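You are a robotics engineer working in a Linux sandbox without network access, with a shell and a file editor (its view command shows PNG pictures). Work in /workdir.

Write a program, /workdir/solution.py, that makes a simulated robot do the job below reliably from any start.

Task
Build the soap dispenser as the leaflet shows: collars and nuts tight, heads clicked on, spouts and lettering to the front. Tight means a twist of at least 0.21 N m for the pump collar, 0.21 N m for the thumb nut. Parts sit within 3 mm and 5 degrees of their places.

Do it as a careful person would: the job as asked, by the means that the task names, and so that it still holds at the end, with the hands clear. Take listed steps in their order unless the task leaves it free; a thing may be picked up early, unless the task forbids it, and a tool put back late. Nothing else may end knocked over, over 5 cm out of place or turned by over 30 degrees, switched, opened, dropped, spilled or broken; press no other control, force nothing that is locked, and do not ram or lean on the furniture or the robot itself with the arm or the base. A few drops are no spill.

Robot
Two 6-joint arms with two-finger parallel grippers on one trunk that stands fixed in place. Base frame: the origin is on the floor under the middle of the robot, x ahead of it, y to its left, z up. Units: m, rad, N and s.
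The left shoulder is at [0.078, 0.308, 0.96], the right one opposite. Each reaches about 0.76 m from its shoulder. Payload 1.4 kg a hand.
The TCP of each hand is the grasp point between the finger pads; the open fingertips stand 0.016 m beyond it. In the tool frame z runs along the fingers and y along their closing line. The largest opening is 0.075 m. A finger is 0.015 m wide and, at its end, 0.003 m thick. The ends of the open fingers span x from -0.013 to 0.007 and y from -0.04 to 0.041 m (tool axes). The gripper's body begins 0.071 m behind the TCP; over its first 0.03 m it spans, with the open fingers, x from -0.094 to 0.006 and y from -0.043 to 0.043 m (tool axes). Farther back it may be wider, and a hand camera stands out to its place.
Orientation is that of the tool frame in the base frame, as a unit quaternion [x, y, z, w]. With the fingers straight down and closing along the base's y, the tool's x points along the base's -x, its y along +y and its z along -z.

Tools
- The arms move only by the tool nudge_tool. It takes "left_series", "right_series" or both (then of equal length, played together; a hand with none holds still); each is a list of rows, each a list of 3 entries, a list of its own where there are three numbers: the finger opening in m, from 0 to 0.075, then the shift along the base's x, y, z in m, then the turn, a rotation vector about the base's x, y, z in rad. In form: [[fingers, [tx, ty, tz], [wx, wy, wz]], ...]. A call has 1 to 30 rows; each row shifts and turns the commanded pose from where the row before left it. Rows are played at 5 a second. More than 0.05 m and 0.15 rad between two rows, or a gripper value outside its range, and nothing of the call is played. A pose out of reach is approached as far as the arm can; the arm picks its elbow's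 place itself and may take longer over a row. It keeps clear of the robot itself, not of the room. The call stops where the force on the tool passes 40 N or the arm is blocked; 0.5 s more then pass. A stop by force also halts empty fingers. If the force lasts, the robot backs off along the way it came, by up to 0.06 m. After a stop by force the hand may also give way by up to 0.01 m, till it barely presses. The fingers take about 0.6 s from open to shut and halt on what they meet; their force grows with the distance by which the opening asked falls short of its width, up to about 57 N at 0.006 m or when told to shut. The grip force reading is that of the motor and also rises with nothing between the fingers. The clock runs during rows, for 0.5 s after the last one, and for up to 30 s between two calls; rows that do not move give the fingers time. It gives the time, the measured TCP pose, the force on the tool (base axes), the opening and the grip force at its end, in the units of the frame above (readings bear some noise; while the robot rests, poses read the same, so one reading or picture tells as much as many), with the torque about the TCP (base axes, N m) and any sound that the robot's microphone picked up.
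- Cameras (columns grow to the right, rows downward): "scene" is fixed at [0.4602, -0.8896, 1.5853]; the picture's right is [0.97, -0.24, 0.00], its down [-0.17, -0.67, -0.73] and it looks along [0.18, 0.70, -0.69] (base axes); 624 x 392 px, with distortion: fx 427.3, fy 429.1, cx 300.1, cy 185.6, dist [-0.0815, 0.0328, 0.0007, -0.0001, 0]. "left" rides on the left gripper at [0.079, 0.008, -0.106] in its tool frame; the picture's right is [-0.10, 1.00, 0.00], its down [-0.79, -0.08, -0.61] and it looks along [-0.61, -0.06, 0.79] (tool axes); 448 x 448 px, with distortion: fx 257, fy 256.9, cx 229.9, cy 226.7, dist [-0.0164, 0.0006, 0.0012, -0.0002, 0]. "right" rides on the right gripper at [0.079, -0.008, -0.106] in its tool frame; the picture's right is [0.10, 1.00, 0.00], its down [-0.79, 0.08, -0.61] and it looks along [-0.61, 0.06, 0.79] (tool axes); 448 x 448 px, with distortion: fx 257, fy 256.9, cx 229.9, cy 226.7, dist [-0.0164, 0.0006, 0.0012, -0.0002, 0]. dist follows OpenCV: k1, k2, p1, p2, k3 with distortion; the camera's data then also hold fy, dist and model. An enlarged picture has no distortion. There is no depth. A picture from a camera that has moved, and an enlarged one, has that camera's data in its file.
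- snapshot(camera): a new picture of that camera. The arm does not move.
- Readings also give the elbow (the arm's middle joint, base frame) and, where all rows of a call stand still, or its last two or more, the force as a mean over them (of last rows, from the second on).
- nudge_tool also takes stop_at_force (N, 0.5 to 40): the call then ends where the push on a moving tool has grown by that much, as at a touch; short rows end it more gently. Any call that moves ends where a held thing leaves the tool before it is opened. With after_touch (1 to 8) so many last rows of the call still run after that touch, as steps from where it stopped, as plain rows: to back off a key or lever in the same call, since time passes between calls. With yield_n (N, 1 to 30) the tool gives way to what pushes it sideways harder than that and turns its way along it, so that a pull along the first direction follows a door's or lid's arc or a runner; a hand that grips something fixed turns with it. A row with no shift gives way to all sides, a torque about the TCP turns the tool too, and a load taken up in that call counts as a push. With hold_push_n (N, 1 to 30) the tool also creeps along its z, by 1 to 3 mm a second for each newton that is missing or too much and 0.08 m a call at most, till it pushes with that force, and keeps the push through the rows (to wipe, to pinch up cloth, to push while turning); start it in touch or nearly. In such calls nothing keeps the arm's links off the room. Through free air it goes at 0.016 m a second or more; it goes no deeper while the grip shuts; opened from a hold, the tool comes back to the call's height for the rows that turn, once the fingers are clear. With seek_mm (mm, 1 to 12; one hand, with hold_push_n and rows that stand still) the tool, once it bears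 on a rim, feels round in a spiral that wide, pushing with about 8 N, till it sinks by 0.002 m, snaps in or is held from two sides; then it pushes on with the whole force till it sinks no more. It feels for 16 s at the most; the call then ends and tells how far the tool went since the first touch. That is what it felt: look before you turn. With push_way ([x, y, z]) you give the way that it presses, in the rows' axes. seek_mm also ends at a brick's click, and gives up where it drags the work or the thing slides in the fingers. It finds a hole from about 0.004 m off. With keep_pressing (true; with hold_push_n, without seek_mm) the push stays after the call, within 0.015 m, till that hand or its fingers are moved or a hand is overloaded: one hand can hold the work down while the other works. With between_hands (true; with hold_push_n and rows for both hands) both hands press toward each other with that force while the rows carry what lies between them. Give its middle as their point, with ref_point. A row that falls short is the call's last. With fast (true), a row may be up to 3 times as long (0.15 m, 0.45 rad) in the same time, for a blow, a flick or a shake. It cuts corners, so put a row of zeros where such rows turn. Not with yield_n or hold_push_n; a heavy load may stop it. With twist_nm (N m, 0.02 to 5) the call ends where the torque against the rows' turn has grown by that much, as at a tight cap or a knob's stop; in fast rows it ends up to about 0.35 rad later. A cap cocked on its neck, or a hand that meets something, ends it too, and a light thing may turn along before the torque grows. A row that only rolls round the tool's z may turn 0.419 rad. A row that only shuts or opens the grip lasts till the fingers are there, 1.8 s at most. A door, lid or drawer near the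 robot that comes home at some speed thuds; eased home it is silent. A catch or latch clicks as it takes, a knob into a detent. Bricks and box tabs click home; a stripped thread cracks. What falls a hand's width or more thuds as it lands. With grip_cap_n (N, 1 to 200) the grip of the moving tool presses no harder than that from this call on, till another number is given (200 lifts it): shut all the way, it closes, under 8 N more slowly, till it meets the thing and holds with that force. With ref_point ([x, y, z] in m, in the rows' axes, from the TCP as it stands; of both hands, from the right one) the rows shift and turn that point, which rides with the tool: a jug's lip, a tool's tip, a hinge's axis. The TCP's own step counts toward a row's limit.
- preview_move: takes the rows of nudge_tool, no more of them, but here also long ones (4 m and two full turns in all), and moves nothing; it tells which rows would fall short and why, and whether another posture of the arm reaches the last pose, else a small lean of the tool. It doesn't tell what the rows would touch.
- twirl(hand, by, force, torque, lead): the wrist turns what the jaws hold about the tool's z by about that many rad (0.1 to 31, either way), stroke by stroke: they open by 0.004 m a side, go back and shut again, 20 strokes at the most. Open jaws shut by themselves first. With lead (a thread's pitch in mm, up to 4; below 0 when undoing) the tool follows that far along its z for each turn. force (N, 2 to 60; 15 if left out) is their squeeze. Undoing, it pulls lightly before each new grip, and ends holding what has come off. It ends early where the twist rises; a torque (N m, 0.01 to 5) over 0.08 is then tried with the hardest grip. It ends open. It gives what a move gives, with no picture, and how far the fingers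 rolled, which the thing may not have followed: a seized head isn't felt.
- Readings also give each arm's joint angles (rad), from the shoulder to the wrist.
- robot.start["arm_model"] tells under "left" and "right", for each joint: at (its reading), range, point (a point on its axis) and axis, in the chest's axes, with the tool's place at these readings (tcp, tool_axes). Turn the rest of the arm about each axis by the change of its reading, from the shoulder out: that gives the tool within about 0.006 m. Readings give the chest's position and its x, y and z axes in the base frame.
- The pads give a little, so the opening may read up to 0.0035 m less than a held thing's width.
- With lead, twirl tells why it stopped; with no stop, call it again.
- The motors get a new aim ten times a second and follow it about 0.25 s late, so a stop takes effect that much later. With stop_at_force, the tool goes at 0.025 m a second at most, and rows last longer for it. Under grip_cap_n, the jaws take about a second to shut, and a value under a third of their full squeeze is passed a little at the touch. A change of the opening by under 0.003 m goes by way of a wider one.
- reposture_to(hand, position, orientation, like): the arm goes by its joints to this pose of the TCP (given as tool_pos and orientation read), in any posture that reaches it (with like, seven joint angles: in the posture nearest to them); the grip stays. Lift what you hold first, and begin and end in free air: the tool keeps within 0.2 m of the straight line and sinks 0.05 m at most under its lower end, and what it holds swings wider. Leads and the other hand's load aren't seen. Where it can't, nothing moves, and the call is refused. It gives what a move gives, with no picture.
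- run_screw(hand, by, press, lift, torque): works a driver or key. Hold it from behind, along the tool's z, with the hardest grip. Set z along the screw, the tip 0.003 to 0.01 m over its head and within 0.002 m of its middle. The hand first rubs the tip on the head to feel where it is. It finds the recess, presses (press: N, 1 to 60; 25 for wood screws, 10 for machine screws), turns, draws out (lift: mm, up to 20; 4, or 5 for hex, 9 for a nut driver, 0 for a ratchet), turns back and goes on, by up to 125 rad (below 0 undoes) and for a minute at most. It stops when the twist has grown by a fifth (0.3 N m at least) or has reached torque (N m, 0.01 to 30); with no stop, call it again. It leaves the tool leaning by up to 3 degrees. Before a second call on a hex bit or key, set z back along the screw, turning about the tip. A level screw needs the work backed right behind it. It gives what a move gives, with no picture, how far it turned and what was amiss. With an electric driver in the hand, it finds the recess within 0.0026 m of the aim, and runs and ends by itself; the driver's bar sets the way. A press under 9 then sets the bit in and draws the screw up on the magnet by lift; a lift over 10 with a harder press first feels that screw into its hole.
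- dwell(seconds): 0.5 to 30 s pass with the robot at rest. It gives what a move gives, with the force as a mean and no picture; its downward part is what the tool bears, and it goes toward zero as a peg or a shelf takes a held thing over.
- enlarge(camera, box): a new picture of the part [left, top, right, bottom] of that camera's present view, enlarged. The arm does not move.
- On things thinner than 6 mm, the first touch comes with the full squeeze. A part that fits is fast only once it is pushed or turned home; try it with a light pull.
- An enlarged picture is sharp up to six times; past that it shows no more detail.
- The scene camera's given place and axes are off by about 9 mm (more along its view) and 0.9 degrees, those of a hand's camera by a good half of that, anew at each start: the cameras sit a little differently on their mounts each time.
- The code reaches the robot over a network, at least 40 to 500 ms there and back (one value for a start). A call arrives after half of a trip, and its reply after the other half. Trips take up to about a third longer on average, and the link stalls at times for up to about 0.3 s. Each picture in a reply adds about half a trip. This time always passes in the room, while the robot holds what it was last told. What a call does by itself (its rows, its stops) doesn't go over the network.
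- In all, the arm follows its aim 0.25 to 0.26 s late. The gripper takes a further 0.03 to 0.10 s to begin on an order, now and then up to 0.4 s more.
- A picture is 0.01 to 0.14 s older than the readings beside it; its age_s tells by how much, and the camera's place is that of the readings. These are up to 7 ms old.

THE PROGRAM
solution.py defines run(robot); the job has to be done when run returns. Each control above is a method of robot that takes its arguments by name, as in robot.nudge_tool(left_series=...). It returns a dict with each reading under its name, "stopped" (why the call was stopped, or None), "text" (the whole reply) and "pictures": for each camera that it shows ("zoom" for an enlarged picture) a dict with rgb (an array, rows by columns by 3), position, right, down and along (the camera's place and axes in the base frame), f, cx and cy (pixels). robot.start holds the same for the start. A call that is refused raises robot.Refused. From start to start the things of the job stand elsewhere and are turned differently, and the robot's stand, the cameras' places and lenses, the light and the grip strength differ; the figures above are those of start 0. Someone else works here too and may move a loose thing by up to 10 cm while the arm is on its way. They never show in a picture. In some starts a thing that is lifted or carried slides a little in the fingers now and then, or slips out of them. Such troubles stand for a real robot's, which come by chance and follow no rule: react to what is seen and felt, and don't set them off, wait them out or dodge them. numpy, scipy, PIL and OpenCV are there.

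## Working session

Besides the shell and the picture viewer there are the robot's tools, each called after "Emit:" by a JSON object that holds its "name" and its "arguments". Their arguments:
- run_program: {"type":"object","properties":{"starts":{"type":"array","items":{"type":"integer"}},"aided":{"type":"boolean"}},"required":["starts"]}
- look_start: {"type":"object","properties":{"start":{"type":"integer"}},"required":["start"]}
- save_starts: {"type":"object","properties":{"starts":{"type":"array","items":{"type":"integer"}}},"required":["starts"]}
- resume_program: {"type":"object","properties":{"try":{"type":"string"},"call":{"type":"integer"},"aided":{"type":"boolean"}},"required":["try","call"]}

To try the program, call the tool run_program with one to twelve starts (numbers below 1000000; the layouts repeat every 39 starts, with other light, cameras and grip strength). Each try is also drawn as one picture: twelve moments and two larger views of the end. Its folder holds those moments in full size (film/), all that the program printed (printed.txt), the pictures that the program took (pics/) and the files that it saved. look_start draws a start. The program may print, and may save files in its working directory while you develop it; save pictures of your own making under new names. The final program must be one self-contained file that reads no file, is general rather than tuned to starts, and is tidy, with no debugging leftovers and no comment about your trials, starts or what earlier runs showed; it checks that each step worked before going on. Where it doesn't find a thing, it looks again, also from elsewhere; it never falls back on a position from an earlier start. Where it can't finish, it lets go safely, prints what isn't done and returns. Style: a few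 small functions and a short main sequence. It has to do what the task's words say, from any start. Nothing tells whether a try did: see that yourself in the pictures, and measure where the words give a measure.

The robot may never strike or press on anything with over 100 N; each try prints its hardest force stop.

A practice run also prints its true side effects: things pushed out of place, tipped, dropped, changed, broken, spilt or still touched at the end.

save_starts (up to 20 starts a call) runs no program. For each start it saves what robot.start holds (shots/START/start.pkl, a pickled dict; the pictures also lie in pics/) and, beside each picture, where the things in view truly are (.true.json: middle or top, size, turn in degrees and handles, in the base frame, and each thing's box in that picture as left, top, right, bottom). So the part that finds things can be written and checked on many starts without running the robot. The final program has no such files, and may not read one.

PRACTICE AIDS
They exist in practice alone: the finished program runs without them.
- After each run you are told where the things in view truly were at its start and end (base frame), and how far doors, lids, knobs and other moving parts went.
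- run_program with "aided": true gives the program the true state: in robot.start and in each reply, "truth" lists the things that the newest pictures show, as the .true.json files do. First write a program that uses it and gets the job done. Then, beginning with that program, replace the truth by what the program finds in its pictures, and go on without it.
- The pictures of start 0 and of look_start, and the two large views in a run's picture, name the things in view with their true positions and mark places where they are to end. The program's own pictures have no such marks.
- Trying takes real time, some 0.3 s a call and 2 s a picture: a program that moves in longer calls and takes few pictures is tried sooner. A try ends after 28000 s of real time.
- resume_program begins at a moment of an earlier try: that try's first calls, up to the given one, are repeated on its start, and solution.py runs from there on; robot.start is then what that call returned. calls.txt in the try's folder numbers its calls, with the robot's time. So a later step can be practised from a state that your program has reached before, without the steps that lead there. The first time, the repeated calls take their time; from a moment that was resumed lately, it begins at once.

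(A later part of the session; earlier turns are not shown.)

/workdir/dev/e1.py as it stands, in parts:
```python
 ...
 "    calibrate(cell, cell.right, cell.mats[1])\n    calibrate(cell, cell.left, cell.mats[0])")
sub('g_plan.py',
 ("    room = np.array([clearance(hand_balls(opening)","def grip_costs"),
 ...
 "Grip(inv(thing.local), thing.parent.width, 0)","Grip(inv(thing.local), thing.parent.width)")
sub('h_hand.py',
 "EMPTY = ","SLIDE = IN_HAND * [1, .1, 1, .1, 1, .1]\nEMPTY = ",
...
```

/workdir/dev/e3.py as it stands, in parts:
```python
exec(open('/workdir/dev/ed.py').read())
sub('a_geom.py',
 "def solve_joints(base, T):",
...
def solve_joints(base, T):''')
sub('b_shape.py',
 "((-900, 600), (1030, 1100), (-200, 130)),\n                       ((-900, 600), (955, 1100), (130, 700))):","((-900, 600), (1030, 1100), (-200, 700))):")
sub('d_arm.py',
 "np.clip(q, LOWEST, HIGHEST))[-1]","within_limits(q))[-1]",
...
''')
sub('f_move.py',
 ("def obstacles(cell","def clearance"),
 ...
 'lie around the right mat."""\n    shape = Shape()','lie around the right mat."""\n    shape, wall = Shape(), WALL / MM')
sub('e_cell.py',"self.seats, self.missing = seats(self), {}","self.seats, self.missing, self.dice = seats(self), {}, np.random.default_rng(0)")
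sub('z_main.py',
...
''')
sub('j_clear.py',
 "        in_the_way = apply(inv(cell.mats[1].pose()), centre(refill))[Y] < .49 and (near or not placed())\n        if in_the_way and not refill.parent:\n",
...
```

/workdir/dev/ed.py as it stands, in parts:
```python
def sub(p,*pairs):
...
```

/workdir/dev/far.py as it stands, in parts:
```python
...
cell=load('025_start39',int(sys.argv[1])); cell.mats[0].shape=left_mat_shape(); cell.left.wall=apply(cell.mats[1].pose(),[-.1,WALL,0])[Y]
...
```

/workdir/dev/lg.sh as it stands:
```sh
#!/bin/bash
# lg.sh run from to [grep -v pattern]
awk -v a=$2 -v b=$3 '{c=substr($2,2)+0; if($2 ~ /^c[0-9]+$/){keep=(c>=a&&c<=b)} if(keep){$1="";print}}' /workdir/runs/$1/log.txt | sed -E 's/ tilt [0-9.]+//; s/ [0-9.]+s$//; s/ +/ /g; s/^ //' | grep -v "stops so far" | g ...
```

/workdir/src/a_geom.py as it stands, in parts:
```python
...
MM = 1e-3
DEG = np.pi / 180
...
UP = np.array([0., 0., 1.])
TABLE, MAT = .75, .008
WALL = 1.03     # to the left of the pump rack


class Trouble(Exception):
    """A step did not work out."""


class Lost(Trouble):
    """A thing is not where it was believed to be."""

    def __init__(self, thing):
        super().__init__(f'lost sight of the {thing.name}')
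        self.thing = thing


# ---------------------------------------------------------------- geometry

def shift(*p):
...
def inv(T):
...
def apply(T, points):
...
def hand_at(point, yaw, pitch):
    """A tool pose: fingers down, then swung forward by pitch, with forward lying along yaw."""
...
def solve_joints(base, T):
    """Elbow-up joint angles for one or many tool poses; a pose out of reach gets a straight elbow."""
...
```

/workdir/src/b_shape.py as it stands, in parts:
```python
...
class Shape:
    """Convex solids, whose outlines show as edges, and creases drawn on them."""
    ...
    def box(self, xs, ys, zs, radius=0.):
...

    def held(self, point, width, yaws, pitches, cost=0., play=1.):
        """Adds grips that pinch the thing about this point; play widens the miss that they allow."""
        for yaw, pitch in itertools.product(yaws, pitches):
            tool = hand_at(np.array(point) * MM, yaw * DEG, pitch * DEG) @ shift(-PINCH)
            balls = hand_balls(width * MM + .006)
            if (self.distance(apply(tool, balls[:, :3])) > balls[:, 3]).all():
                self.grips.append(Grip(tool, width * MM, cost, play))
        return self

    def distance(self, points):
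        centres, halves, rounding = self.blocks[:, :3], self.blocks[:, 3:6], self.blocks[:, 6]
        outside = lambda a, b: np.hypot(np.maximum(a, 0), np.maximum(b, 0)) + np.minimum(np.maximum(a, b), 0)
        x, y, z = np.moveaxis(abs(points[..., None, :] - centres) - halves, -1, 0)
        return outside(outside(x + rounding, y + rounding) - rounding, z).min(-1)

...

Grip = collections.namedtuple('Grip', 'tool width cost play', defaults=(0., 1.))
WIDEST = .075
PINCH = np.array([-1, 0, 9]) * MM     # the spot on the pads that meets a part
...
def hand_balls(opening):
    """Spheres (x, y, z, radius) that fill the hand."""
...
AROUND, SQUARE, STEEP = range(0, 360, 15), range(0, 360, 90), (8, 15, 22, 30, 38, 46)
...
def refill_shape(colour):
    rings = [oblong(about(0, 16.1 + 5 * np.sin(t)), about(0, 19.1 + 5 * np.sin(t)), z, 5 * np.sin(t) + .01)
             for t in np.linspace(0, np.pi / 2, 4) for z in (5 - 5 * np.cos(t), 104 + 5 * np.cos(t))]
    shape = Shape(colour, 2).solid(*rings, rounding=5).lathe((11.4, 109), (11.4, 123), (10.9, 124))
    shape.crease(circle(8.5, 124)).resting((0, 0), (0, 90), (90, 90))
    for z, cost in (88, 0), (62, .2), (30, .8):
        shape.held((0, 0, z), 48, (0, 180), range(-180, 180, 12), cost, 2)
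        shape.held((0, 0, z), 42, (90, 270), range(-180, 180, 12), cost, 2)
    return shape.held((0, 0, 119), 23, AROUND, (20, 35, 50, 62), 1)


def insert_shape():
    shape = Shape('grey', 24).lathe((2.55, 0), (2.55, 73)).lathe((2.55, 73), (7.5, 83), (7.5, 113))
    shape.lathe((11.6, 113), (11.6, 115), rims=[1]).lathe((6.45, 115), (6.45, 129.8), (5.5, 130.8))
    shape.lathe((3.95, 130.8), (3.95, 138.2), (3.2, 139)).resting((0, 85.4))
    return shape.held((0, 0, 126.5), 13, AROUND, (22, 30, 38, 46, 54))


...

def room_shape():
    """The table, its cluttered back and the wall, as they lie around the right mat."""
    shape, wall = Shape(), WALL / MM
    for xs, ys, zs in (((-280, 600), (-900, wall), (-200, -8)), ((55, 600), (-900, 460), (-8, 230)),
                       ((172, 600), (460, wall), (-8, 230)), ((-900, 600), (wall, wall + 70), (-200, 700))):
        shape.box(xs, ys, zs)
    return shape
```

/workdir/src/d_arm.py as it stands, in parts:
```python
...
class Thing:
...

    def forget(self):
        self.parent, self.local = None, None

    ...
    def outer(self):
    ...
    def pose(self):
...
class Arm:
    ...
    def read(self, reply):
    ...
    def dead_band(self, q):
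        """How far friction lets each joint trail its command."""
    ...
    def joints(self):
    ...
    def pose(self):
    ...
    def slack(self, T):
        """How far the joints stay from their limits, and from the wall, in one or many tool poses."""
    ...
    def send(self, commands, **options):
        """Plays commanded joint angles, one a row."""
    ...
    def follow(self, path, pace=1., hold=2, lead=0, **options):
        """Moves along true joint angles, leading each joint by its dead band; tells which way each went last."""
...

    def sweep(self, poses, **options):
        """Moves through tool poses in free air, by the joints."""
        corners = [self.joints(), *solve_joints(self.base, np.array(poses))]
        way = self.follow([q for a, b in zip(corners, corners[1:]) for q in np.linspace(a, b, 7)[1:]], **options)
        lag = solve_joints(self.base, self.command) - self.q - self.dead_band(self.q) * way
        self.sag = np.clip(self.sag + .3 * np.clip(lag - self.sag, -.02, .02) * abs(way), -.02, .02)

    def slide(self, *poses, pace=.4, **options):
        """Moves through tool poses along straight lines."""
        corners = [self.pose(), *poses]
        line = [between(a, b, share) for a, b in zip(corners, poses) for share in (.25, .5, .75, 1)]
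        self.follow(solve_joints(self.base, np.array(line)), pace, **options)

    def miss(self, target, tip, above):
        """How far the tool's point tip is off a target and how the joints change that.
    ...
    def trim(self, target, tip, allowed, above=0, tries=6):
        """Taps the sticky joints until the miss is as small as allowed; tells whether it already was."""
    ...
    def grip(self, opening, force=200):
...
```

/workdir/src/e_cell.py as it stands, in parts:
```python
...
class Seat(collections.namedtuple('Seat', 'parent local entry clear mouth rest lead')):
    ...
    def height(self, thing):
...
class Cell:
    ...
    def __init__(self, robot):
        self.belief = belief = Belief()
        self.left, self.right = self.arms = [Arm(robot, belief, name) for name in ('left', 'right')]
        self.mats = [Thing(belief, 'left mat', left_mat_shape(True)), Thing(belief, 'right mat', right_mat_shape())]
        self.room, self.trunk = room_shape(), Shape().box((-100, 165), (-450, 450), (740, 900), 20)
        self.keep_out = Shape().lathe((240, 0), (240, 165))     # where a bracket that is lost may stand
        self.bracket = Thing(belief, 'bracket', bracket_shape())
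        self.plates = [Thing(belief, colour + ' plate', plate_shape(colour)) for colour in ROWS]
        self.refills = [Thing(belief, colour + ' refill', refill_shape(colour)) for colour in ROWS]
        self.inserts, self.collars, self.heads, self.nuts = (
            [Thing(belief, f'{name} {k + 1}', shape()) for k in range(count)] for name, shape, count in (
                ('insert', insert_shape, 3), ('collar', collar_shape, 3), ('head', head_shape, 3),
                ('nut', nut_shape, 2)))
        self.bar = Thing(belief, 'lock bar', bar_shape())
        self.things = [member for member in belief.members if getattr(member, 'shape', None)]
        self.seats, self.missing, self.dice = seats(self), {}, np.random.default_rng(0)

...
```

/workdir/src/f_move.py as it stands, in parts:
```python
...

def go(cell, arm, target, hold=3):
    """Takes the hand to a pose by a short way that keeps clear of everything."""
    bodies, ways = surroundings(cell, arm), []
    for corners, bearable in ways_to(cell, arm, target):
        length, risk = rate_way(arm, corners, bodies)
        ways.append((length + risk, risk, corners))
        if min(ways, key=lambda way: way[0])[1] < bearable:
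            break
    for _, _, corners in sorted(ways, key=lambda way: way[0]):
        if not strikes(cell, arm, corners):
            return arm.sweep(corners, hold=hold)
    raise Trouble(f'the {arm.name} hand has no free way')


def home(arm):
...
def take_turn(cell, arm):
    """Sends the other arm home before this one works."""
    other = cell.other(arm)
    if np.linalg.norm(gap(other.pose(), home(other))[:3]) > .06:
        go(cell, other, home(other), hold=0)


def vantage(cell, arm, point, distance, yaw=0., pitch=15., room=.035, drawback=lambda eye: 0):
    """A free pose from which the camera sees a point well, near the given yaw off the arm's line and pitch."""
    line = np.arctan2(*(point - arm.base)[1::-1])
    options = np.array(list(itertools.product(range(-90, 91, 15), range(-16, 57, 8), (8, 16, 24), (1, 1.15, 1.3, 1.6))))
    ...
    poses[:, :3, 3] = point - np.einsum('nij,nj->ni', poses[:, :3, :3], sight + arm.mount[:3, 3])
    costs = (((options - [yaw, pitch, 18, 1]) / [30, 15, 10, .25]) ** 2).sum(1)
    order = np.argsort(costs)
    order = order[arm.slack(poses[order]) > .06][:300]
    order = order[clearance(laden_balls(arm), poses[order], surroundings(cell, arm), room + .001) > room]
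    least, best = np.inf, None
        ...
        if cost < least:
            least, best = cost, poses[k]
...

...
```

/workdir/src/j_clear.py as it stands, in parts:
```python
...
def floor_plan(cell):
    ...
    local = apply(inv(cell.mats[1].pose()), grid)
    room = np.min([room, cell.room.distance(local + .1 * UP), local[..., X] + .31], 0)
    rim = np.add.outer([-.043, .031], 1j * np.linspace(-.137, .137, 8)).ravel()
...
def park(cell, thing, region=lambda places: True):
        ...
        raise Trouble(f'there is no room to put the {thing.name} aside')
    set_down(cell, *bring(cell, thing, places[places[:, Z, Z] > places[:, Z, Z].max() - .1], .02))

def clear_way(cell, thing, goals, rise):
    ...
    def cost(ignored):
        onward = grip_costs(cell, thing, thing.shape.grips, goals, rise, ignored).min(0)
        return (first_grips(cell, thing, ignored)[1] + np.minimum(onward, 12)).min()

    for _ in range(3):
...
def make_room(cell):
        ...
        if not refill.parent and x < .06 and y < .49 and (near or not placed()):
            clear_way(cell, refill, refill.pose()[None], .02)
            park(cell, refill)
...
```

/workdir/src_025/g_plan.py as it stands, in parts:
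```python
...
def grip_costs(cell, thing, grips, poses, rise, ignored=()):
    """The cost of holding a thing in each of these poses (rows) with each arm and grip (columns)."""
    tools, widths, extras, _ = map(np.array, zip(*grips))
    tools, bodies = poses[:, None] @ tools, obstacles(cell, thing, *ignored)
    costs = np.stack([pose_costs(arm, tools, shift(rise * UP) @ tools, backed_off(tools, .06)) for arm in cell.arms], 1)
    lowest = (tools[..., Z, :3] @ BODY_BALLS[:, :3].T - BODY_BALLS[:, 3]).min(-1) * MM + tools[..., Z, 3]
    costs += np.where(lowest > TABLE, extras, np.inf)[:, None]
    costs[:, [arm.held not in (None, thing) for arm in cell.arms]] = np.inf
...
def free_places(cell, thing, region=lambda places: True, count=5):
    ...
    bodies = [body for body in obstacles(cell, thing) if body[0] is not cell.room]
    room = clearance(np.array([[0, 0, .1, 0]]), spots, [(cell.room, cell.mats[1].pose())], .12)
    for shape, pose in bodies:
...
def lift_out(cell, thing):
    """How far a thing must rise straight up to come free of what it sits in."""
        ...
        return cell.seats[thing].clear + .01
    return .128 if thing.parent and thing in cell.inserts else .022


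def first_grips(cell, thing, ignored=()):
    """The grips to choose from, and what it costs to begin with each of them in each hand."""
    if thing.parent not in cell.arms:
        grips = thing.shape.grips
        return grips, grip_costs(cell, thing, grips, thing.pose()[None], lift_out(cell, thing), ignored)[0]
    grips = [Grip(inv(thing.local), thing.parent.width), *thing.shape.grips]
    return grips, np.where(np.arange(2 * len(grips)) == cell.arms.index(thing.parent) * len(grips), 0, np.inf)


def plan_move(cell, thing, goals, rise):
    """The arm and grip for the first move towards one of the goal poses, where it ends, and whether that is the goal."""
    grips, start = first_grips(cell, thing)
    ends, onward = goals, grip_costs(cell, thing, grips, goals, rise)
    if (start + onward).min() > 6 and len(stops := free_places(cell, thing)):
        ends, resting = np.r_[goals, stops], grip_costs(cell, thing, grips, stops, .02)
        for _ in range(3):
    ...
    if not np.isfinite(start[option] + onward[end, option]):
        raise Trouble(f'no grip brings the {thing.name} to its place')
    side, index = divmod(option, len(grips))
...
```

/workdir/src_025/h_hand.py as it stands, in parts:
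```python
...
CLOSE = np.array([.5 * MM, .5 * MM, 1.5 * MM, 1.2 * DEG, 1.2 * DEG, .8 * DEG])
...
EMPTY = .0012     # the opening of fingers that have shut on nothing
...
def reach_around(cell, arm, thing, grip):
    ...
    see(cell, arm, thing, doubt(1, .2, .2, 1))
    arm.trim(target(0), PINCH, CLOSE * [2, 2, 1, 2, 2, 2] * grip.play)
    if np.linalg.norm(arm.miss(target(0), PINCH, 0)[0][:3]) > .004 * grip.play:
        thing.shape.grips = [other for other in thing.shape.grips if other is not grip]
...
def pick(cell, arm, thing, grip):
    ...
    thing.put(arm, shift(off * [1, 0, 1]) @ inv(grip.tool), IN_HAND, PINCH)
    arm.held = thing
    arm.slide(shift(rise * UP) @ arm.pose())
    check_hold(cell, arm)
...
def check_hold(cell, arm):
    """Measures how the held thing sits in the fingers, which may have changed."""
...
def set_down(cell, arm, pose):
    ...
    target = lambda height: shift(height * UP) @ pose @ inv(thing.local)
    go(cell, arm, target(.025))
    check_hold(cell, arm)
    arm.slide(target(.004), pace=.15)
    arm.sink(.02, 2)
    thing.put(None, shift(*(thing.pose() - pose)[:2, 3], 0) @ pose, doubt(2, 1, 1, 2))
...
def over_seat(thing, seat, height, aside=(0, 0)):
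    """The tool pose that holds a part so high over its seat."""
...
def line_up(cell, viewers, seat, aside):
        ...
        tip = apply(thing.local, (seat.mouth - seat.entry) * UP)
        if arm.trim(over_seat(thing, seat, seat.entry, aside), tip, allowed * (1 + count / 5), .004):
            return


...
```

```bash
cd /workdir && cat > dev/e4.py <<'EOF'
exec(open('/workdir/dev/ed.py').read())
sub('a_geom.py',
('class Trouble(Exception):','# ---------------------------------------------------------------- geometry'),
'''class Trouble(Exception):
    """A step did not work out, perhaps because a thing is not where it was believed to be."""

    def __init__(self, reason, thing=None):
        super().__init__(reason)
        self.thing = thing


class Lost(Trouble):
    def __init__(self, thing):
        super().__init__(f'the {thing.name} is not where it should be', thing)


''',
"TABLE, MAT = .75, .008\n","TABLE, MAT = .75, .008\nLIFT = .022     # how far a thing is raised off the table before it is carried\n")
sub('b_shape.py',
('    def held(self, point','    def distance'),
'''    def held(self, point, width, yaws, pitches, *traits, shallow=0, **named):
        """Adds grips that pinch the thing about this point, or a little short of it."""
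        for yaw, pitch in itertools.product(yaws, pitches):
            tool = hand_at(np.array(point) * MM, yaw * DEG, pitch * DEG) @ shift(-PINCH - shallow * MM * UP)
            balls = hand_balls(width * MM + .006)
            if (self.distance(apply(tool, balls[:, :3])) > balls[:, 3]).all():
                self.grips.append(Grip(tool, width * MM, *traits, **named))
        return self

''',
"Grip = collections.namedtuple('Grip', 'tool width cost play', defaults=(0., 1.))\n",
"# play widens the miss that a grip allows; spin is how far the thing may turn about its axis as it is lifted\nGrip = collections.namedtuple('Grip', 'tool width cost play spin', defaults=(0., 1., 0.))\nLAST_RESORT = 2.5\n",
('    for z, cost in (88, 0), (62, .2), (30, .8):','def insert_shape'),
'''    for width, yaws in (48, (0, 180)), (42, (90, 270)):
        for z, cost in (88, 0), (62, .2), (30, .8):
            shape.held((0, 0, z), width, yaws, range(-180, 180, 12), cost, 2)
        for z in 12, 26, 62, 96:
            shape.held((0, 0, z), width, yaws, range(-180, 180, 6), LAST_RESORT, 1.5, shallow=7)
    shape.held((0, 0, 119), 23, AROUND, (-50, -35, -20, 5, 75, 90, 105, 120), LAST_RESORT, spin=12 * DEG)
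    return shape.held((0, 0, 119), 23, AROUND, (20, 35, 50, 62), 1, spin=12 * DEG)


''',
('def room_shape():',None),
'''def room_shape(tray):
    """The table, its cluttered back and the wall, as they lie around the right mat; tray is a low thing's height."""
    shape, wall = Shape(), WALL / MM
    for xs, ys, zs in (((-280, 600), (-900, wall), (-200, -8)), ((55, 600), (-900, 320), (-8, 230)),
                       ((55, 600), (320, 460), (-8, tray)), ((172, 600), (320, wall), (-8, 230)),
                       ((-900, 600), (wall, wall + 70), (-200, 700))):
        shape.box(xs, ys, zs)
    return shape
''')
sub('d_arm.py',
'''    def forget(self):''','''    def spin(self, spread):
        """Adds doubt about the turn round the thing's own axis."""
        twist = np.r_[0, 0, 0, spread * self.local[:3, Z]]
        self.belief.cov[self.slot, self.slot] += np.outer(twist, twist)

    def forget(self):''',
('    def sweep(self','    def slide'),
'''    def sweep(self, poses, steady=False, **options):
        """Moves through tool poses in free air, by the joints; if it is to be steady, it waits for a joint that trails."""
        corners = [self.joints(), *solve_joints(self.base, np.array(poses))]
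        way = self.follow([q for a, b in zip(corners, corners[1:]) for q in np.linspace(a, b, 7)[1:]], **options)
        aim = solve_joints(self.base, self.command)
        lag = lambda: aim - self.q - self.sag - self.dead_band(self.q) * way
        if steady and abs(lag()).max() > .04:
            self.send([aim] * 5)
        self.sag = np.clip(self.sag + .3 * np.clip(lag(), -.02, .02) * abs(way), -.02, .02)

''')
sub('e_cell.py',
"        self.room, self.trunk = room_shape(), Shape().box((-100, 165), (-450, 450), (740, 900), 20)\n",
"        self.room, self.fence = room_shape(35), room_shape(230)\n        self.trunk = Shape().box((-100, 185), (-450, 450), (740, 900), 20)\n")
sub('f_move.py',
"def go(cell, arm, target, hold=3):","def go(cell, arm, target, steady=True):",
"arm.sweep(corners, hold=hold)","arm.sweep(corners, steady, hold=3 * steady)",
"go(cell, other, home(other), hold=0)","go(cell, other, home(other), steady=False)",
'''    costs = (((options - [yaw, pitch, 18, 1]) / [30, 15, 10, .25]) ** 2).sum(1)
    order = np.argsort(costs)
    order = order[arm.slack(poses[order]) > .06][:300]
''','''    slack = arm.slack(poses)
    costs = (((options - [yaw, pitch, 18, 1]) / [30, 15, 10, .25]) ** 2).sum(1) + (.14 / np.maximum(slack, .06)) ** 2
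    order = np.argsort(costs)
    order = order[slack[order] > .06][:300]
''')
sub('g_plan.py',
"    tools, widths, extras, _ = map(np.array, zip(*grips))\n","    tools, widths, extras, _, spins = map(np.array, zip(*grips))\n",
"np.where(lowest > TABLE, extras, np.inf)","np.where(lowest > TABLE, extras + 12 * (spins > 0) * (rise > LIFT), np.inf)",
"spots, [(cell.room, cell.mats[1].pose())], .12)","spots, [(cell.fence, cell.mats[1].pose())], .12)",
"and thing in cell.inserts else .022","and thing in cell.inserts else LIFT",
('def first_grips','def plan_move'),
'''def first_grips(cell, thing, ignored=()):
    """The grips to choose from, and what it costs to begin with each of them in each hand."""
    if thing.parent in cell.arms:
        grips = [Grip(inv(thing.local), thing.parent.width), *thing.shape.grips]
        costs = np.where(np.arange(2 * len(grips)) == cell.arms.index(thing.parent) * len(grips), 0, np.inf)
    else:
        grips = thing.shape.grips
        costs = grip_costs(cell, thing, grips, thing.pose()[None], lift_out(cell, thing), ignored)[0]
    worthy = (costs <= costs.min() + 6).reshape(2, -1).any(0) & (costs.min() < np.inf) | [grip.cost < LAST_RESORT for grip in grips]
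    return list(itertools.compress(grips, worthy)), costs[np.tile(worthy, 2)]


''',
"grip_costs(cell, thing, grips, stops, .02)","grip_costs(cell, thing, grips, stops, LIFT)",
"raise Trouble(f'no grip brings the {thing.name} to its place')","raise Trouble(f'no grip brings the {thing.name} to its place', thing)")
sub('h_hand.py',
"    arm.trim(target(0), PINCH, CLOSE * [2, 2, 1, 2, 2, 2] * grip.play)\n",
"    for laxity in 1, 2, 3:\n        arm.trim(target(0), PINCH, CLOSE * [2, 2, 1, 2, 2, 2] * grip.play * [laxity, laxity, min(laxity, 2), *[laxity] * 3], tries=3)\n",
"    arm.held = thing\n","    thing.spin(grip.spin)\n    arm.held = thing\n",
'''    go(cell, arm, target(.025))
    check_hold(cell, arm)
''','''    go(cell, arm, target(.025))
    with contextlib.suppress(*[Lost] * (arm.width > EMPTY)):
        check_hold(cell, arm)
''',
'''        if arm.trim(over_seat(thing, seat, seat.entry, aside), tip, allowed * (1 + count / 5), .004):
            return
''','''        target = over_seat(thing, seat, seat.entry, aside)
        if arm.trim(target, tip, allowed * (1 + count / 5), .004):
            return
        if count > 1 and np.linalg.norm(arm.miss(target, tip, .004)[0][:3]) > .005:
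            raise Trouble(f'the {thing.name} cannot be lined up with its seat')
''')
sub('j_clear.py',
"cell.room.distance(local + .1 * UP)","cell.fence.distance(local + .1 * UP)",
"places[:, Z, Z].max() - .1], .02))","places[:, Z, Z].max() - .1], LIFT))",
"refill.pose()[None], .02)","refill.pose()[None], LIFT)",
'''        onward = grip_costs(cell, thing, thing.shape.grips, goals, rise, ignored).min(0)
        return (first_grips(cell, thing, ignored)[1] + np.minimum(onward, 12)).min()
''','''        grips, start = first_grips(cell, thing, ignored)
        return (start + np.minimum(grip_costs(cell, thing, grips, goals, rise, ignored).min(0), 12)).min()
''')
EOF
python3 dev/e4.py && time python3 dev/far.py 478 | cut -c1-200; ls runs/025_start39 | grep cp_
```

```text
(707.3 211.3 770.9 | 27.9 86.8 -27.7) [('green refill', '(429.9 490.4 750.0 | 0.5 0.5 20.3)'), ('purple refill', '(644.9 295.8 757.8 | 0.1 0.2 -84.0)'), ('orange refill', '(707.3 211.3 770.9 | 27.9 86
209 0.048 0.006 pitch 54 [0.58 0.58 0.77] low 0.003 [-0.04  1.21 -0.6  -1.47 -0.45 -0.37] [('room', 5), ('left mat', -5), ('purple refill', -14)]
315 0.048 0.02 pitch 54 [0.45 0.44 0.66] low 0.003 [-0.06  1.28 -0.73 -1.41 -0.44 -0.36] [('room', 5), ('left mat', -5), ('purple refill', -9)]
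208 0.048 0.007 pitch 48 [0.34 0.32 0.54] low 0.019 [-0.06  1.29 -0.84 -1.21 -0.4  -0.4 ] [('left mat', 10), ('purple refill', -8)]
314 0.048 0.021 pitch 48 [0.1  0.06 0.4 ] low 0.019 [-0.07  1.41 -1.08 -1.09 -0.4  -0.39] [('left mat', 12), ('purple refill', -5)]
133 0.048 0.03 pitch 42 [-0.15 -0.15 -0.15] low 0.030 [-0.09  1.52 -1.33 -0.85 -0.34 -0.41] [('purple refill', -14)]
22 0.048 0.088 pitch 42 [-0.15 -0.15 -0.15] low 0.030 [-0.14  1.52 -1.33 -0.87 -0.31 -0.37] [('room', -7), ('purple refill', 6)]
21 0.048 0.088 pitch 30 [-0.15 -0.15 -0.15] low 0.060 [-0.16  1.49 -1.33 -0.64 -0.22 -0.4 ] [('room', -24)]
20 0.048 0.088 pitch 18 [-0.15 -0.15 -0.15] low 0.087 [-0.18  1.48 -1.33 -0.44 -0.13 -0.42] [('room', -40)]
129 0.048 0.03 pitch -6 [-0.15 -0.15 -0.15] low 0.088 [-0.19  1.5  -1.33 -0.07  0.04 -0.42] [('room', -22)]
540 0.048 0.092 pitch 36 [-0.15 -0.15 -0.15] low 0.051 [-0.15  1.5  -1.33 -0.74 -0.27 -0.39] [('room', -19), ('purple refill', 12)]
542 0.048 0.091 pitch 48 [-0.15 -0.15 -0.15] low 0.019 [-0.13  1.54 -1.33 -0.99 -0.36 -0.34] [('room', 0), ('left mat', 12), ('purple refill', 6)]
539 0.048 0.092 pitch 30 [-0.15 -0.15 -0.15] low 0.066 [-0.17  1.48 -1.33 -0.63 -0.22 -0.4 ] [('room', -28)]
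cp_0071.pkl
cp_0117.pkl
cp_0263.pkl
cp_0347.pkl
cp_0422.pkl
cp_0478.pkl
real	0m3.606s
user	0m3.532s
sys	0m0.160s
```

```bash
cd /workdir && dev/lg.sh 025_start42 960 1030 "fit |grip" 170
```

```text
c966 sink 6.1 4 False 8 moved (-0.54 0.79 -2.63 | 0.04 0.22 0.07) F [-2.0, -1.8, 7.6] T [-0.04, 0.02, 0.05]
c968 SEAT collar 3 True (0.4 1.8 16.3 | 0.2 0.5 0.2) sd [0.3 0.2 0.2] true [406. -78. 891.] yaw -66
c971 SEAT collar 3 True (-3.7 -2.5 20.7 | -0.7 1.1 -0.0) sd [0.4 0.3 0.2] true [402. -82. 895.] yaw -66
c976 trim 5 (4.74 1.65 -2.75 | 1.13 -2.01 0.04) -> (0.37 -0.30 -1.23 | 0.48 -0.72 0.07)
c977 SEAT collar 3 True (0.3 -0.7 19.6 | -0.2 0.2 -0.1) sd [0.5 0.3 0.3] true [406. -80. 894.] yaw -66
c977 trim 0 (0.46 0.08 -1.63 | 0.63 -0.90 0.10)
c991 sink 8.7 4 False 14 moved (-0.60 0.16 -8.38 | -0.42 0.80 0.04) F [-3.1, -2.3, 7.5] T [0.01, -0.01, 0.01]
c993 SEAT collar 3 True (1.2 -0.5 12.1 | -0.6 0.6 -0.1) sd [0.3 0.2 0.2] true [407. -80. 887.] yaw -66
c993 push_home
c998 sink 8.6 2 False 5 moved (0.23 0.81 0.19 | 0.08 -0.03 0.04) F [-4.4, -3.3, 4.9] T [0.05, -0.01, -0.01]
c1000 SEAT collar 3 True (2.3 0.5 11.9 | -0.8 0.8 -0.1) sd [0.3 0.2 0.2] true [407. -80. 887.] yaw -66
c1007 sink 8.4 5 False 7 moved (-0.58 0.48 -1.04 | -0.00 0.18 0.08) F [-4.5, -4.1, 6.7] T [0.05, 0.01, 0.07]
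c1009 SEAT collar 3 True (2.4 0.4 11.8 | -0.8 0.9 -0.1) sd [0.3 0.2 0.2] true [408. -79. 887.] yaw -66
c1018 sink 8.3 8 False 9 moved (-0.94 -0.56 -1.25 | -0.07 0.46 0.08) F [-3.3, -3.7, 10.0] T [0.11, 0.01, 0.03]
c1020 SEAT collar 3 True (2.6 0.6 11.6 | -1.0 1.2 -0.2) sd [0.3 0.2 0.2] true [408. -79. 887.] yaw -66
c1020 TROUBLE in push_home the collar 3 sticks 12 mm above its seat
c1020 FAILED collar 3 : the collar 3 sticks 12 mm above its seat
c1020 recover
c1020 withdraw left
c1021 settle left reposture_to (1.55 0.16 -0.24 | 0.05 -0.13 0.03)
c1023 settle left reposture_to (0.30 0.39 -0.00 | -0.01 0.05 0.16)
c1023 withdraw right
c1024 settle right reposture_to (1.43 -0.84 2.07 | 0.03 -0.31 -0.21)
c1027 settle right reposture_to (0.08 -0.19 -0.40 | 0.10 0.06 0.01)
c1027 check_bracket
c1030 plan collar 3 right w30 z11 yaw 0 pitch 15 slack 0.07 -> yaw 27 pitch 38 slack 0.85 final
c1030 enter right
```

```bash
cd /workdir && dev/lg.sh 025_start42 1031 1260 "fit |grip|settle|withdraw" 130 | sed -E 's/ sd \[[^]]*\]//; s/ true .*//; s/ T \[.*//' | head -70; echo; dev/lg.sh 025_start55 640 800 "fit |grip|settle|withdraw" 130 | sed -E 's/ sd \[[^]]*\]//; s/ true .*//; s/ T \[.*//' | head -60
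```

```text
c1032 post_observer right
c1035 SEAT collar 3 True (-0.2 -0.9 54.0 | -0.4 0.4 0.3)
c1040 trim 5 (0.19 0.94 -8.05 | 0.32 -0.47 -0.28) -> (-0.33 -0.01 -4.27 | -0.19 -0.56 -0.23)
c1043 SEAT collar 3 True (0.3 -2.2 21.4 | -0.0 -0.4 -0.1)
c1045 trim 2 (0.96 2.94 -3.44 | 0.65 -0.52 0.14) -> (-0.19 0.06 0.97 | -0.46 -0.44 -0.47)
c1046 SEAT collar 3 True (0.0 2.2 18.0 | 0.8 0.2 0.5)
c1047 trim 1 (0.47 -1.73 -0.02 | -0.48 -0.62 -0.48) -> (0.24 -0.39 0.60 | -0.27 -0.50 -0.23)
c1048 SEAT collar 3 True (0.5 0.8 17.9 | 0.5 0.1 0.3)
c1048 trim 0 (0.05 -0.32 0.09 | -0.20 -0.53 -0.28)
c1060 sink 6.9 4 True 12 moved (0.34 -0.14 -6.95 | -0.24 0.60 -0.10) F [-4.7, -2.4, 7.8]
c1060 push_home
c1065 sink 7.5 2 False 5 moved (0.71 -0.09 0.49 | 0.14 -0.12 0.05) F [-3.4, -1.1, 5.0]
c1067 SEAT collar 3 True (1.7 0.1 12.0 | 0.2 0.6 0.4)
c1074 sink 8.5 5 False 7 moved (-0.34 -0.29 -0.65 | -0.01 0.06 0.03) F [-3.4, -1.1, 7.6]
c1076 SEAT collar 3 True (1.9 0.1 11.9 | 0.2 0.5 0.5)
c1085 sink 8.4 8 False 9 moved (-0.45 0.19 -1.46 | 0.07 0.21 0.11) F [-5.6, -2.9, 12.0]
c1087 SEAT collar 3 True (1.8 0.1 11.9 | 0.2 0.5 0.6)
c1087 TROUBLE in push_home the collar 3 sticks 12 mm above its seat
c1087 FAILED collar 3 : the collar 3 sticks 12 mm above its seat
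c1087 recover
c1094 check_bracket
c1097 plan collar 3 right w30 z10 yaw -0 pitch 15 slack 0.07 -> yaw 27 pitch 39 slack 0.84 final
c1097 enter right
c1099 post_observer right
c1102 SEAT collar 3 True (-1.1 0.9 52.4 | -0.7 0.7 0.0)
c1103 trim 1 (0.99 -0.95 -6.39 | 0.67 -0.71 -0.02) -> (0.88 0.34 -3.86 | 1.04 -0.81 0.18)
c1106 SEAT collar 3 True (0.1 1.4 21.4 | 0.1 0.2 0.2)
c1110 trim 4 (0.88 -0.59 -3.44 | 0.55 -1.10 -0.15) -> (-0.33 -0.14 0.26 | 0.68 -0.80 0.09)
c1111 SEAT collar 3 True (1.0 -0.5 18.0 | -0.5 0.3 -0.1)
c1112 trim 1 (-0.38 0.95 0.02 | 0.77 -0.78 0.07) -> (0.09 0.02 0.31 | 0.35 -0.97 -0.30)
c1113 SEAT collar 3 True (0.2 1.0 18.0 | -0.1 0.5 0.2)
c1113 trim 0 (0.32 -0.58 0.04 | 0.42 -0.95 -0.17)
c1121 sink 7.0 4 False 8 moved (1.13 0.36 -3.52 | 0.14 0.13 -0.11) F [-4.0, -2.0, 8.5]
c1123 SEAT collar 3 True (2.7 2.7 15.8 | 0.1 0.1 0.1)
c1126 SEAT collar 3 True (-1.6 -1.1 20.8 | -0.3 0.7 0.1)
c1127 trim 1 (2.63 1.70 -2.77 | 0.77 -1.52 -0.14) -> (0.18 0.20 -2.09 | 0.35 -0.85 -0.02)
c1128 SEAT collar 3 True (0.9 0.0 20.1 | 0.1 0.2 0.1)
c1129 trim 1 (0.04 0.67 -2.12 | 0.40 -0.98 -0.08) -> (-0.06 0.34 -2.16 | 0.32 -0.92 -0.16)
c1130 SEAT collar 3 True (1.5 0.6 20.7 | 0.2 0.1 0.1)
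c1130 trim 0 (-0.58 0.23 -2.73 | 0.35 -0.91 -0.13)
c1139 sink 9.8 4 True 9 moved (-0.67 -1.12 -9.91 | -0.61 1.02 -0.09) F [-6.0, -3.0, 5.2]
c1139 push_home
c1144 sink 7.3 2 False 5 moved (-0.28 1.44 0.31 | 0.14 0.03 0.28) F [-5.3, -4.8, 4.8]
c1146 SEAT collar 3 True (1.6 0.2 12.0 | -0.2 0.7 0.1)
c1153 sink 8.5 5 False 7 moved (0.26 -1.70 -0.87 | 0.04 0.13 -0.13) F [-3.1, -2.0, 7.0]
c1155 SEAT collar 3 True (1.5 0.1 12.0 | -0.3 0.9 0.1)
c1164 sink 8.5 8 False 9 moved (-1.26 0.03 -1.57 | -0.04 0.35 0.14) F [-4.0, -1.9, 10.0]
c1166 SEAT collar 3 True (1.8 0.5 11.5 | -0.4 1.3 0.1)
c1166 TROUBLE in push_home the collar 3 sticks 11 mm above its seat
c1166 FAILED collar 3 : the collar 3 sticks 11 mm above its seat
c1166 recover
c1173 check_bracket
c1176 plan collar 3 right w30 z11 yaw 0 pitch 15 slack 0.07 -> yaw 27 pitch 39 slack 0.83 final
c1176 enter right
c1178 post_observer right
c1181 SEAT collar 3 True (-0.5 1.1 53.9 | -0.8 0.5 -0.1)
c1184 trim 3 (0.35 -1.09 -7.88 | 0.75 -0.54 0.08) -> (-0.13 -0.56 -3.82 | 1.09 -0.76 0.12)
c1187 SEAT collar 3 True (-0.3 2.2 20.9 | -0.1 0.5 0.3)
c1188 trim 1 (1.18 -1.53 -2.92 | 0.65 -1.40 -0.31) -> (0.23 -0.30 0.74 | 0.68 -1.15 0.01)
c1189 SEAT collar 3 True (0.4 -0.3 17.7 | -0.5 0.7 0.0)
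c1190 trim 1 (0.16 0.77 0.34 | 0.74 -1.19 -0.03) -> (0.22 0.33 0.93 | 0.45 -1.09 -0.14)
c1191 SEAT collar 3 True (0.6 0.6 17.9 | -0.2 0.7 0.1)
c1191 trim 0 (-0.03 -0.14 0.08 | 0.50 -1.15 -0.14)
c1201 sink 6.9 4 False 10 moved (-0.85 0.96 -5.68 | -0.35 0.59 0.14) F [-4.7, -4.5, 7.2]
c1203 SEAT collar 3 True (0.8 0.9 13.9 | -0.3 0.5 0.2)
c1206 SEAT collar 3 True (-0.2 -0.9 20.8 | -0.6 0.7 0.1)
c1212 trim 6 (1.30 1.58 -2.80 | 1.12 -1.57 -0.14) -> (-0.12 -0.39 1.08 | 0.08 -1.33 -0.04)
c1213 SEAT collar 3 True (-0.6 1.1 17.2 | -0.0 1.1 -0.0)
c1219 trim 6 (1.01 -0.78 0.84 | 0.19 -1.54 0.04) -> (0.94 0.43 0.11 | 0.41 -1.34 0.07)
c1220 SEAT collar 3 True (0.5 0.2 19.2 | -0.2 0.7 -0.1)

c640 post_observer right
c643 SEAT collar 2 True (-1.2 0.7 56.3 | 0.6 0.2 -1.0)
c649 trim 6 (1.28 -0.50 -10.33 | -0.49 -0.34 0.98) -> (-0.34 -0.01 -5.32 | 0.18 -0.43 0.00)
c652 SEAT collar 2 True (-0.3 -0.0 23.1 | -0.1 -0.1 -0.4)
c655 trim 3 (1.73 0.54 -5.09 | 0.46 -1.15 0.44) -> (-0.47 0.33 1.43 | 0.29 -0.41 0.05)
c656 SEAT collar 2 True (0.7 0.2 17.0 | -0.2 -0.1 -0.3)
c656 trim 0 (-0.14 -0.21 0.97 | 0.28 -0.31 0.29)
c662 sink 6.1 4 True 6 moved (0.15 -0.05 -6.29 | -0.25 0.51 0.03) F [-3.4, -0.7, 3.9]
c662 push_home
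c667 sink 7.2 2 False 5 moved (0.31 0.50 -0.10 | 0.01 -0.03 0.03) F [-5.2, -1.9, 5.3]
c669 SEAT collar 2 True (2.1 0.9 12.0 | -0.4 -0.0 -0.5)
c676 sink 8.5 5 False 7 moved (0.32 0.50 -1.02 | -0.05 0.27 0.11) F [-4.6, -0.7, 8.4]
c678 SEAT collar 2 True (2.1 1.0 12.3 | -0.4 -0.3 -0.6)
c688 sink 8.8 8 False 10 moved (-1.20 0.25 -1.30 | -0.18 0.42 0.16) F [-5.2, -2.3, 10.4]
c690 SEAT collar 2 True (2.1 1.0 12.1 | -0.4 -0.1 -0.7)
c690 TROUBLE in push_home the collar 2 sticks 12 mm above its seat
c690 FAILED collar 2 : the collar 2 sticks 12 mm above its seat
c690 recover
c697 check_bracket
c703 plan collar 2 right w31 z10 yaw 21 pitch 24 slack 0.40 -> yaw 28 pitch 38 slack 0.95 final
c703 enter right
c705 post_observer right
c708 SEAT collar 2 True (-0.6 -0.2 56.0 | 0.2 0.5 0.4)
c711 trim 3 (0.54 0.23 -9.97 | -0.12 -0.54 -0.35) -> (0.74 0.20 -3.71 | 0.13 -1.18 -0.35)
c714 SEAT collar 2 True (1.1 0.1 19.9 | -0.3 0.3 -0.4)
c714 trim 0 (-0.09 -0.03 -1.85 | 0.65 -1.00 0.43)
c721 sink 8.9 4 True 7 moved (0.89 1.11 -9.18 | -0.26 0.81 0.22) F [-4.4, -2.1, 0.9]
c721 push_home
c726 sink 7.2 2 False 5 moved (0.10 0.31 -0.81 | -0.02 0.11 0.01) F [-4.5, -2.0, 5.2]
c728 SEAT collar 2 True (1.0 0.3 12.1 | -0.2 0.2 -0.7)
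c735 sink 8.6 5 False 7 moved (0.25 0.19 -1.12 | -0.05 0.07 0.05) F [-4.6, -2.8, 6.6]
c737 SEAT collar 2 True (1.8 0.8 12.1 | -0.2 0.1 -0.8)
c746 sink 8.6 8 False 9 moved (0.49 -0.25 -1.51 | -0.23 0.36 -0.04) F [-5.5, -2.0, 11.7]
c748 SEAT collar 2 True (2.0 1.0 12.2 | -0.3 0.2 -0.9)
c748 TROUBLE in push_home the collar 2 sticks 12 mm above its seat
c748 FAILED collar 2 : the collar 2 sticks 12 mm above its seat
c748 recover
c755 check_bracket
c761 plan collar 2 right w31 z10 yaw 21 pitch 23 slack 0.39 -> yaw 28 pitch 38 slack 0.95 final
c761 enter right
c763 post_observer right
c766 SEAT collar 2 True (-0.4 -0.8 55.7 | 0.1 0.6 0.5)
c770 trim 4 (0.12 0.82 -9.68 | 0.06 -0.57 -0.47) -> (1.45 0.65 -4.12 | 0.04 -1.03 -0.54)
c773 SEAT collar 2 True (-0.4 -1.2 22.7 | 0.0 0.0 -0.6)
c776 trim 3 (1.46 1.64 -4.75 | 0.40 -1.18 0.57) -> (0.19 0.24 0.80 | -0.40 -0.63 0.09)
c777 SEAT collar 2 True (-0.5 1.0 17.6 | 0.6 0.0 -0.3)
c783 trim 6 (1.34 -0.67 0.39 | -0.42 -0.65 0.28) -> (0.90 0.55 0.88 | -0.05 -0.47 0.54)
c784 SEAT collar 2 True (-0.0 -1.0 17.8 | 0.1 -0.2 -0.8)
c787 trim 3 (0.43 1.19 0.19 | 0.02 -0.33 0.78) -> (0.68 0.37 0.24 | -0.38 -0.35 0.47)
c789 SEAT collar 2 True (1.1 0.6 18.3 | 0.5 -0.3 -0.6)
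c789 trim 0 (-0.26 -0.64 -0.29 | -0.38 -0.36 0.60)
c793 sink 7.3 4 True 4 moved (-1.54 -0.34 -9.00 | -0.47 1.19 0.03) F [-3.8, 0.0, 1.3]
c793 push_home
c799 sink 5.8 2 False 6 moved (1.60 0.08 -1.52 | -0.02 0.11 0.01) F [-6.3, -2.4, 5.5]
```

```bash
cd /workdir && F='s/ sd \[[^]]*\]//; s/ T \[.*//; s/ moved \([^)]*\) truth/ tr/'; dev/lg.sh 025_start42 1584 1600 "settle|withdraw" 150 | sed -E "$F" | head -30; echo; dev/lg.sh 025_start55 1004 1020 "settle|withdraw" 150 | sed -E "$F" | head -30; echo;  dev/lg.sh 025_start43 1190 1322 "fit |settle|withdraw|trim 0" 130 | sed -E "$F; s/ true .*//" | head -60
```

```text
c1584 TIGHTEN True 0.095 5 (0.20 1.01 0.12 | 0.13 0.16 -8.69) F [2.7, -2.0, 0.2]
c1586 grip 42.0 -> 42.2 0N
c1587 fit l bracket BAD none tr [-2.4 -3.5 1.1]
c1587 fit l collar 1 BAD none tr [-1. -4.2 1.4]
c1587 fit l lock bar OK sc 0.57 tint 1.00 n 253 sur 3.3 tr [-1.3 -3.7 1. ]
c1587 fit l nut 1 OK sc 0.51 tint 1.00 n 229 sur 1.9 moved (0.00 -0.26 0.06 | 0.11 0.04 -0.04)
c1587 SEAT nut 1 True (-0.0 -0.1 -0.2 | 0.1 0.0 -0.0)
c1588 CHECKPOINT nut 1
c1588 plan nut 2 right w28 z10 yaw -1 pitch 15 slack 0.82 -> yaw 26 pitch 15 slack 0.76 final
c1588 pick right nut 2
c1591 fit r nut 2 BAD sc 0.01 tint 0.00 n 397 sur 3.3 moved (0.00 0.00 0.00 | 0.00 0.00 0.00)
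c1592 fit r nut 2 BAD sc 0.01 tint 0.00 n 367 sur 4.9 moved (0.00 0.00 0.00 | 0.00 0.00 0.00)
c1592 TROUBLE in pick lost sight of the nut 2
c1592 FAILED nut 2 : lost sight of the nut 2
c1592 recover
c1592 lose nut 2
c1594 grip 54.2 -> 54.1 0N
c1597 grip 66.3 -> 66.6 0N
c1598 check_bracket

c1005 grip 59.6 -> 59.1 0N
c1008 fit r bracket BAD none tr [ 4.6 -9. 1.9]
c1008 fit r green refill BAD none tr [ 6.1 -8.4 0.4]
c1008 fit r purple refill BAD none tr [ 5.5 -8.9 0.6]
c1008 fit r orange refill BAD none tr [ 4.5 -9.1 0.9]
c1008 fit r insert 1 OK sc 0.39 tint 1.00 n 86 sur 1.7 tr [ 5.7 -8.2 1.1]
c1008 fit r insert 2 OK sc 0.45 tint 1.00 n 115 sur 2.5 tr [ 4.4 -8.3 1.3]
c1008 fit r insert 3 BAD none tr [ 3.4 -9. 1.5]
c1008 fit r collar 1 OK sc 0.53 tint 1.00 n 128 sur 0.5 tr [ 5.6 -8. 1.3]
c1008 fit r collar 2 OK sc 0.67 tint 1.00 n 70 sur 0.4 tr [ 5.4 -8.3 1.6]
c1008 fit r collar 3 BAD none tr [ 4.3 -8.7 1.9]
c1008 fit r lock bar OK sc 0.61 tint 1.00 n 917 sur 0.5 tr [ 4.5 -8.3 1.4]
c1009 fit r bracket BAD sc 0.00 tint 0.00 n 0 sur 0.0 tr [ 4.3 -9. 1.9]
c1009 fit r green refill BAD none tr [ 5.6 -8.4 0.4]
c1009 fit r purple refill BAD none tr [ 5.2 -8.9 0.6]
c1009 fit r orange refill BAD none tr [ 4.3 -9.1 0.9]
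c1009 fit r insert 1 OK sc 0.37 tint 1.00 n 33 sur 0.2 tr [ 5.7 -8.1 1.1]
c1009 fit r insert 2 OK sc 0.40 tint 1.00 n 46 sur 0.2 tr [ 4.4 -8.3 1.3]
c1009 fit r insert 3 OK sc 0.38 tint 1.00 n 75 sur 1.4 tr [ 3.4 -9. 1.5]
c1009 fit r collar 1 OK sc 0.49 tint 1.00 n 50 sur 0.0 tr [ 5.6 -8. 1.3]
c1009 fit r collar 2 OK sc 0.41 tint 1.00 n 79 sur 0.1 tr [ 5.3 -8.3 1.6]
c1009 fit r collar 3 OK sc 0.36 tint 1.00 n 143 sur 0.7 tr [ 4.2 -8.6 2. ]
c1009 fit r lock bar OK sc 0.61 tint 1.00 n 875 sur 5.3 tr [ 4.7 -8.4 1.7]
c1009 SEAT lock bar True (0.5 -0.2 0.1 | -0.1 -0.3 0.1) true [ 453. -143. 868.] yaw -76
c1009 CHECKPOINT lock bar
c1009 plan nut 1 right w28 z10 yaw -30 pitch 15 slack 1.00 -> yaw 28 pitch 15 slack 0.53 final
c1009 pick right nut 1
c1011 fit r nut 1 BAD sc 0.02 tint 0.00 n 424 sur 10.0 moved (0.00 0.00 0.00 | 0.00 0.00 0.00)
c1012 fit r nut 1 BAD sc 0.03 tint 0.00 n 289 sur 6.8 moved (0.00 0.00 0.00 | 0.00 0.00 0.00)
c1012 TROUBLE in pick lost sight of the nut 1

c1195 sink 7.4 4 False 9 moved (-0.48 1.56 -5.32 | 0.42 0.76 0.16) F [-5.3, 0.1, 5.3]
c1197 SEAT nut 1 True (2.0 0.5 14.0 | -0.6 1.3 -0.6)
c1200 SEAT nut 1 True (-1.5 5.3 23.7 | 0.3 0.4 0.2)
c1206 trim 6 (3.38 -4.62 -5.48 | -0.96 -1.82 -0.17) -> (0.32 -1.98 0.10 | -0.38 -1.06 -0.12)
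c1207 SEAT nut 1 True (0.4 2.8 17.5 | 0.1 0.5 -0.0)
c1213 trim 6 (0.36 -1.83 0.72 | -0.33 -1.02 0.04) -> (-0.11 -0.86 -0.24 | 0.25 -1.07 0.07)
c1214 SEAT nut 1 True (1.2 1.6 18.4 | -0.5 0.6 -0.2)
c1220 trim 6 (-0.43 -0.77 -0.20 | 0.23 -1.16 0.18) -> (1.93 -2.64 2.75 | 0.40 -1.37 -0.20)
c1222 SEAT nut 1 True (-0.6 4.3 15.8 | -0.4 1.3 0.1)
c1228 trim 6 (1.16 -3.11 2.44 | 0.42 -1.49 -0.10) -> (-0.08 -1.48 0.81 | 0.98 -1.35 0.01)
c1229 SEAT nut 1 True (0.8 1.7 17.4 | -1.1 1.0 -0.0)
c1238 sink 6.0 4 False 9 moved (-0.00 1.20 -3.76 | 0.27 0.67 0.08) F [-4.9, 1.6, 6.5]
c1240 SEAT nut 1 True (1.2 2.1 14.1 | -0.8 1.7 0.0)
c1243 SEAT nut 1 True (-1.6 4.6 21.3 | 0.4 0.7 0.2)
c1249 trim 6 (1.86 -5.19 -3.11 | -0.85 -1.76 -0.15) -> (-0.29 -1.07 -0.32 | 0.62 -0.62 0.25)
c1250 SEAT nut 1 True (-0.4 -0.6 18.9 | -1.0 0.1 -0.4)
c1260 sink 7.6 4 False 10 moved (1.44 4.86 -4.79 | -0.56 1.18 0.68) F [-5.2, 1.0, 6.0]
c1262 SEAT nut 1 True (1.5 3.4 14.2 | -1.5 1.5 0.3)
c1265 SEAT nut 1 True (2.7 2.1 23.7 | 0.1 0.4 0.2)
c1271 trim 6 (-0.83 -4.28 -5.51 | -0.68 -1.79 -0.24) -> (-1.37 -2.68 -0.08 | -0.02 -1.44 -0.28)
c1272 SEAT nut 1 True (2.3 -0.5 18.6 | -0.1 0.8 0.0)
c1278 trim 6 (-1.43 -1.29 -0.42 | -0.10 -1.48 -0.03) -> (-1.30 -1.88 -0.50 | 0.33 -1.64 -0.22)
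c1279 SEAT nut 1 True (3.0 0.7 18.7 | -0.4 1.1 0.1)
c1285 trim 6 (-1.98 -2.57 -0.51 | 0.23 -1.74 -0.09) -> (-0.69 -3.25 -0.42 | 1.17 -2.21 -0.13)
c1287 SEAT nut 1 True (2.2 1.0 19.2 | -1.3 1.7 0.2)
c1293 trim 6 (-1.12 -2.88 -0.95 | 1.14 -2.30 -0.16) -> (-0.65 -1.10 -1.53 | 1.65 -2.47 0.08)
c1294 SEAT nut 1 True (1.8 -0.3 19.5 | -1.8 1.8 -0.1)
c1300 trim 6 (-0.80 -1.55 -1.33 | 1.55 -2.47 0.12) -> (-0.02 -2.91 -0.89 | 1.94 -2.85 -0.03)
c1301 SEAT nut 1 True (1.1 1.4 19.1 | -1.9 2.4 0.1)
c1307 trim 6 (0.03 -3.14 -0.92 | 1.78 -2.98 -0.12) -> (-0.12 -2.32 -0.51 | 2.99 -3.23 0.22)
c1318 sink 7.4 4 False 11 moved (1.17 2.06 -5.23 | 0.82 1.69 0.19) F [-6.1, 0.5, 6.2]
c1320 SEAT nut 1 True (2.4 2.0 14.0 | -2.3 4.3 0.1)
c1320 TROUBLE in enter the nut 1 does not go into its seat
c1320 FAILED nut 1 : the nut 1 does not go into its seat
c1320 recover
```

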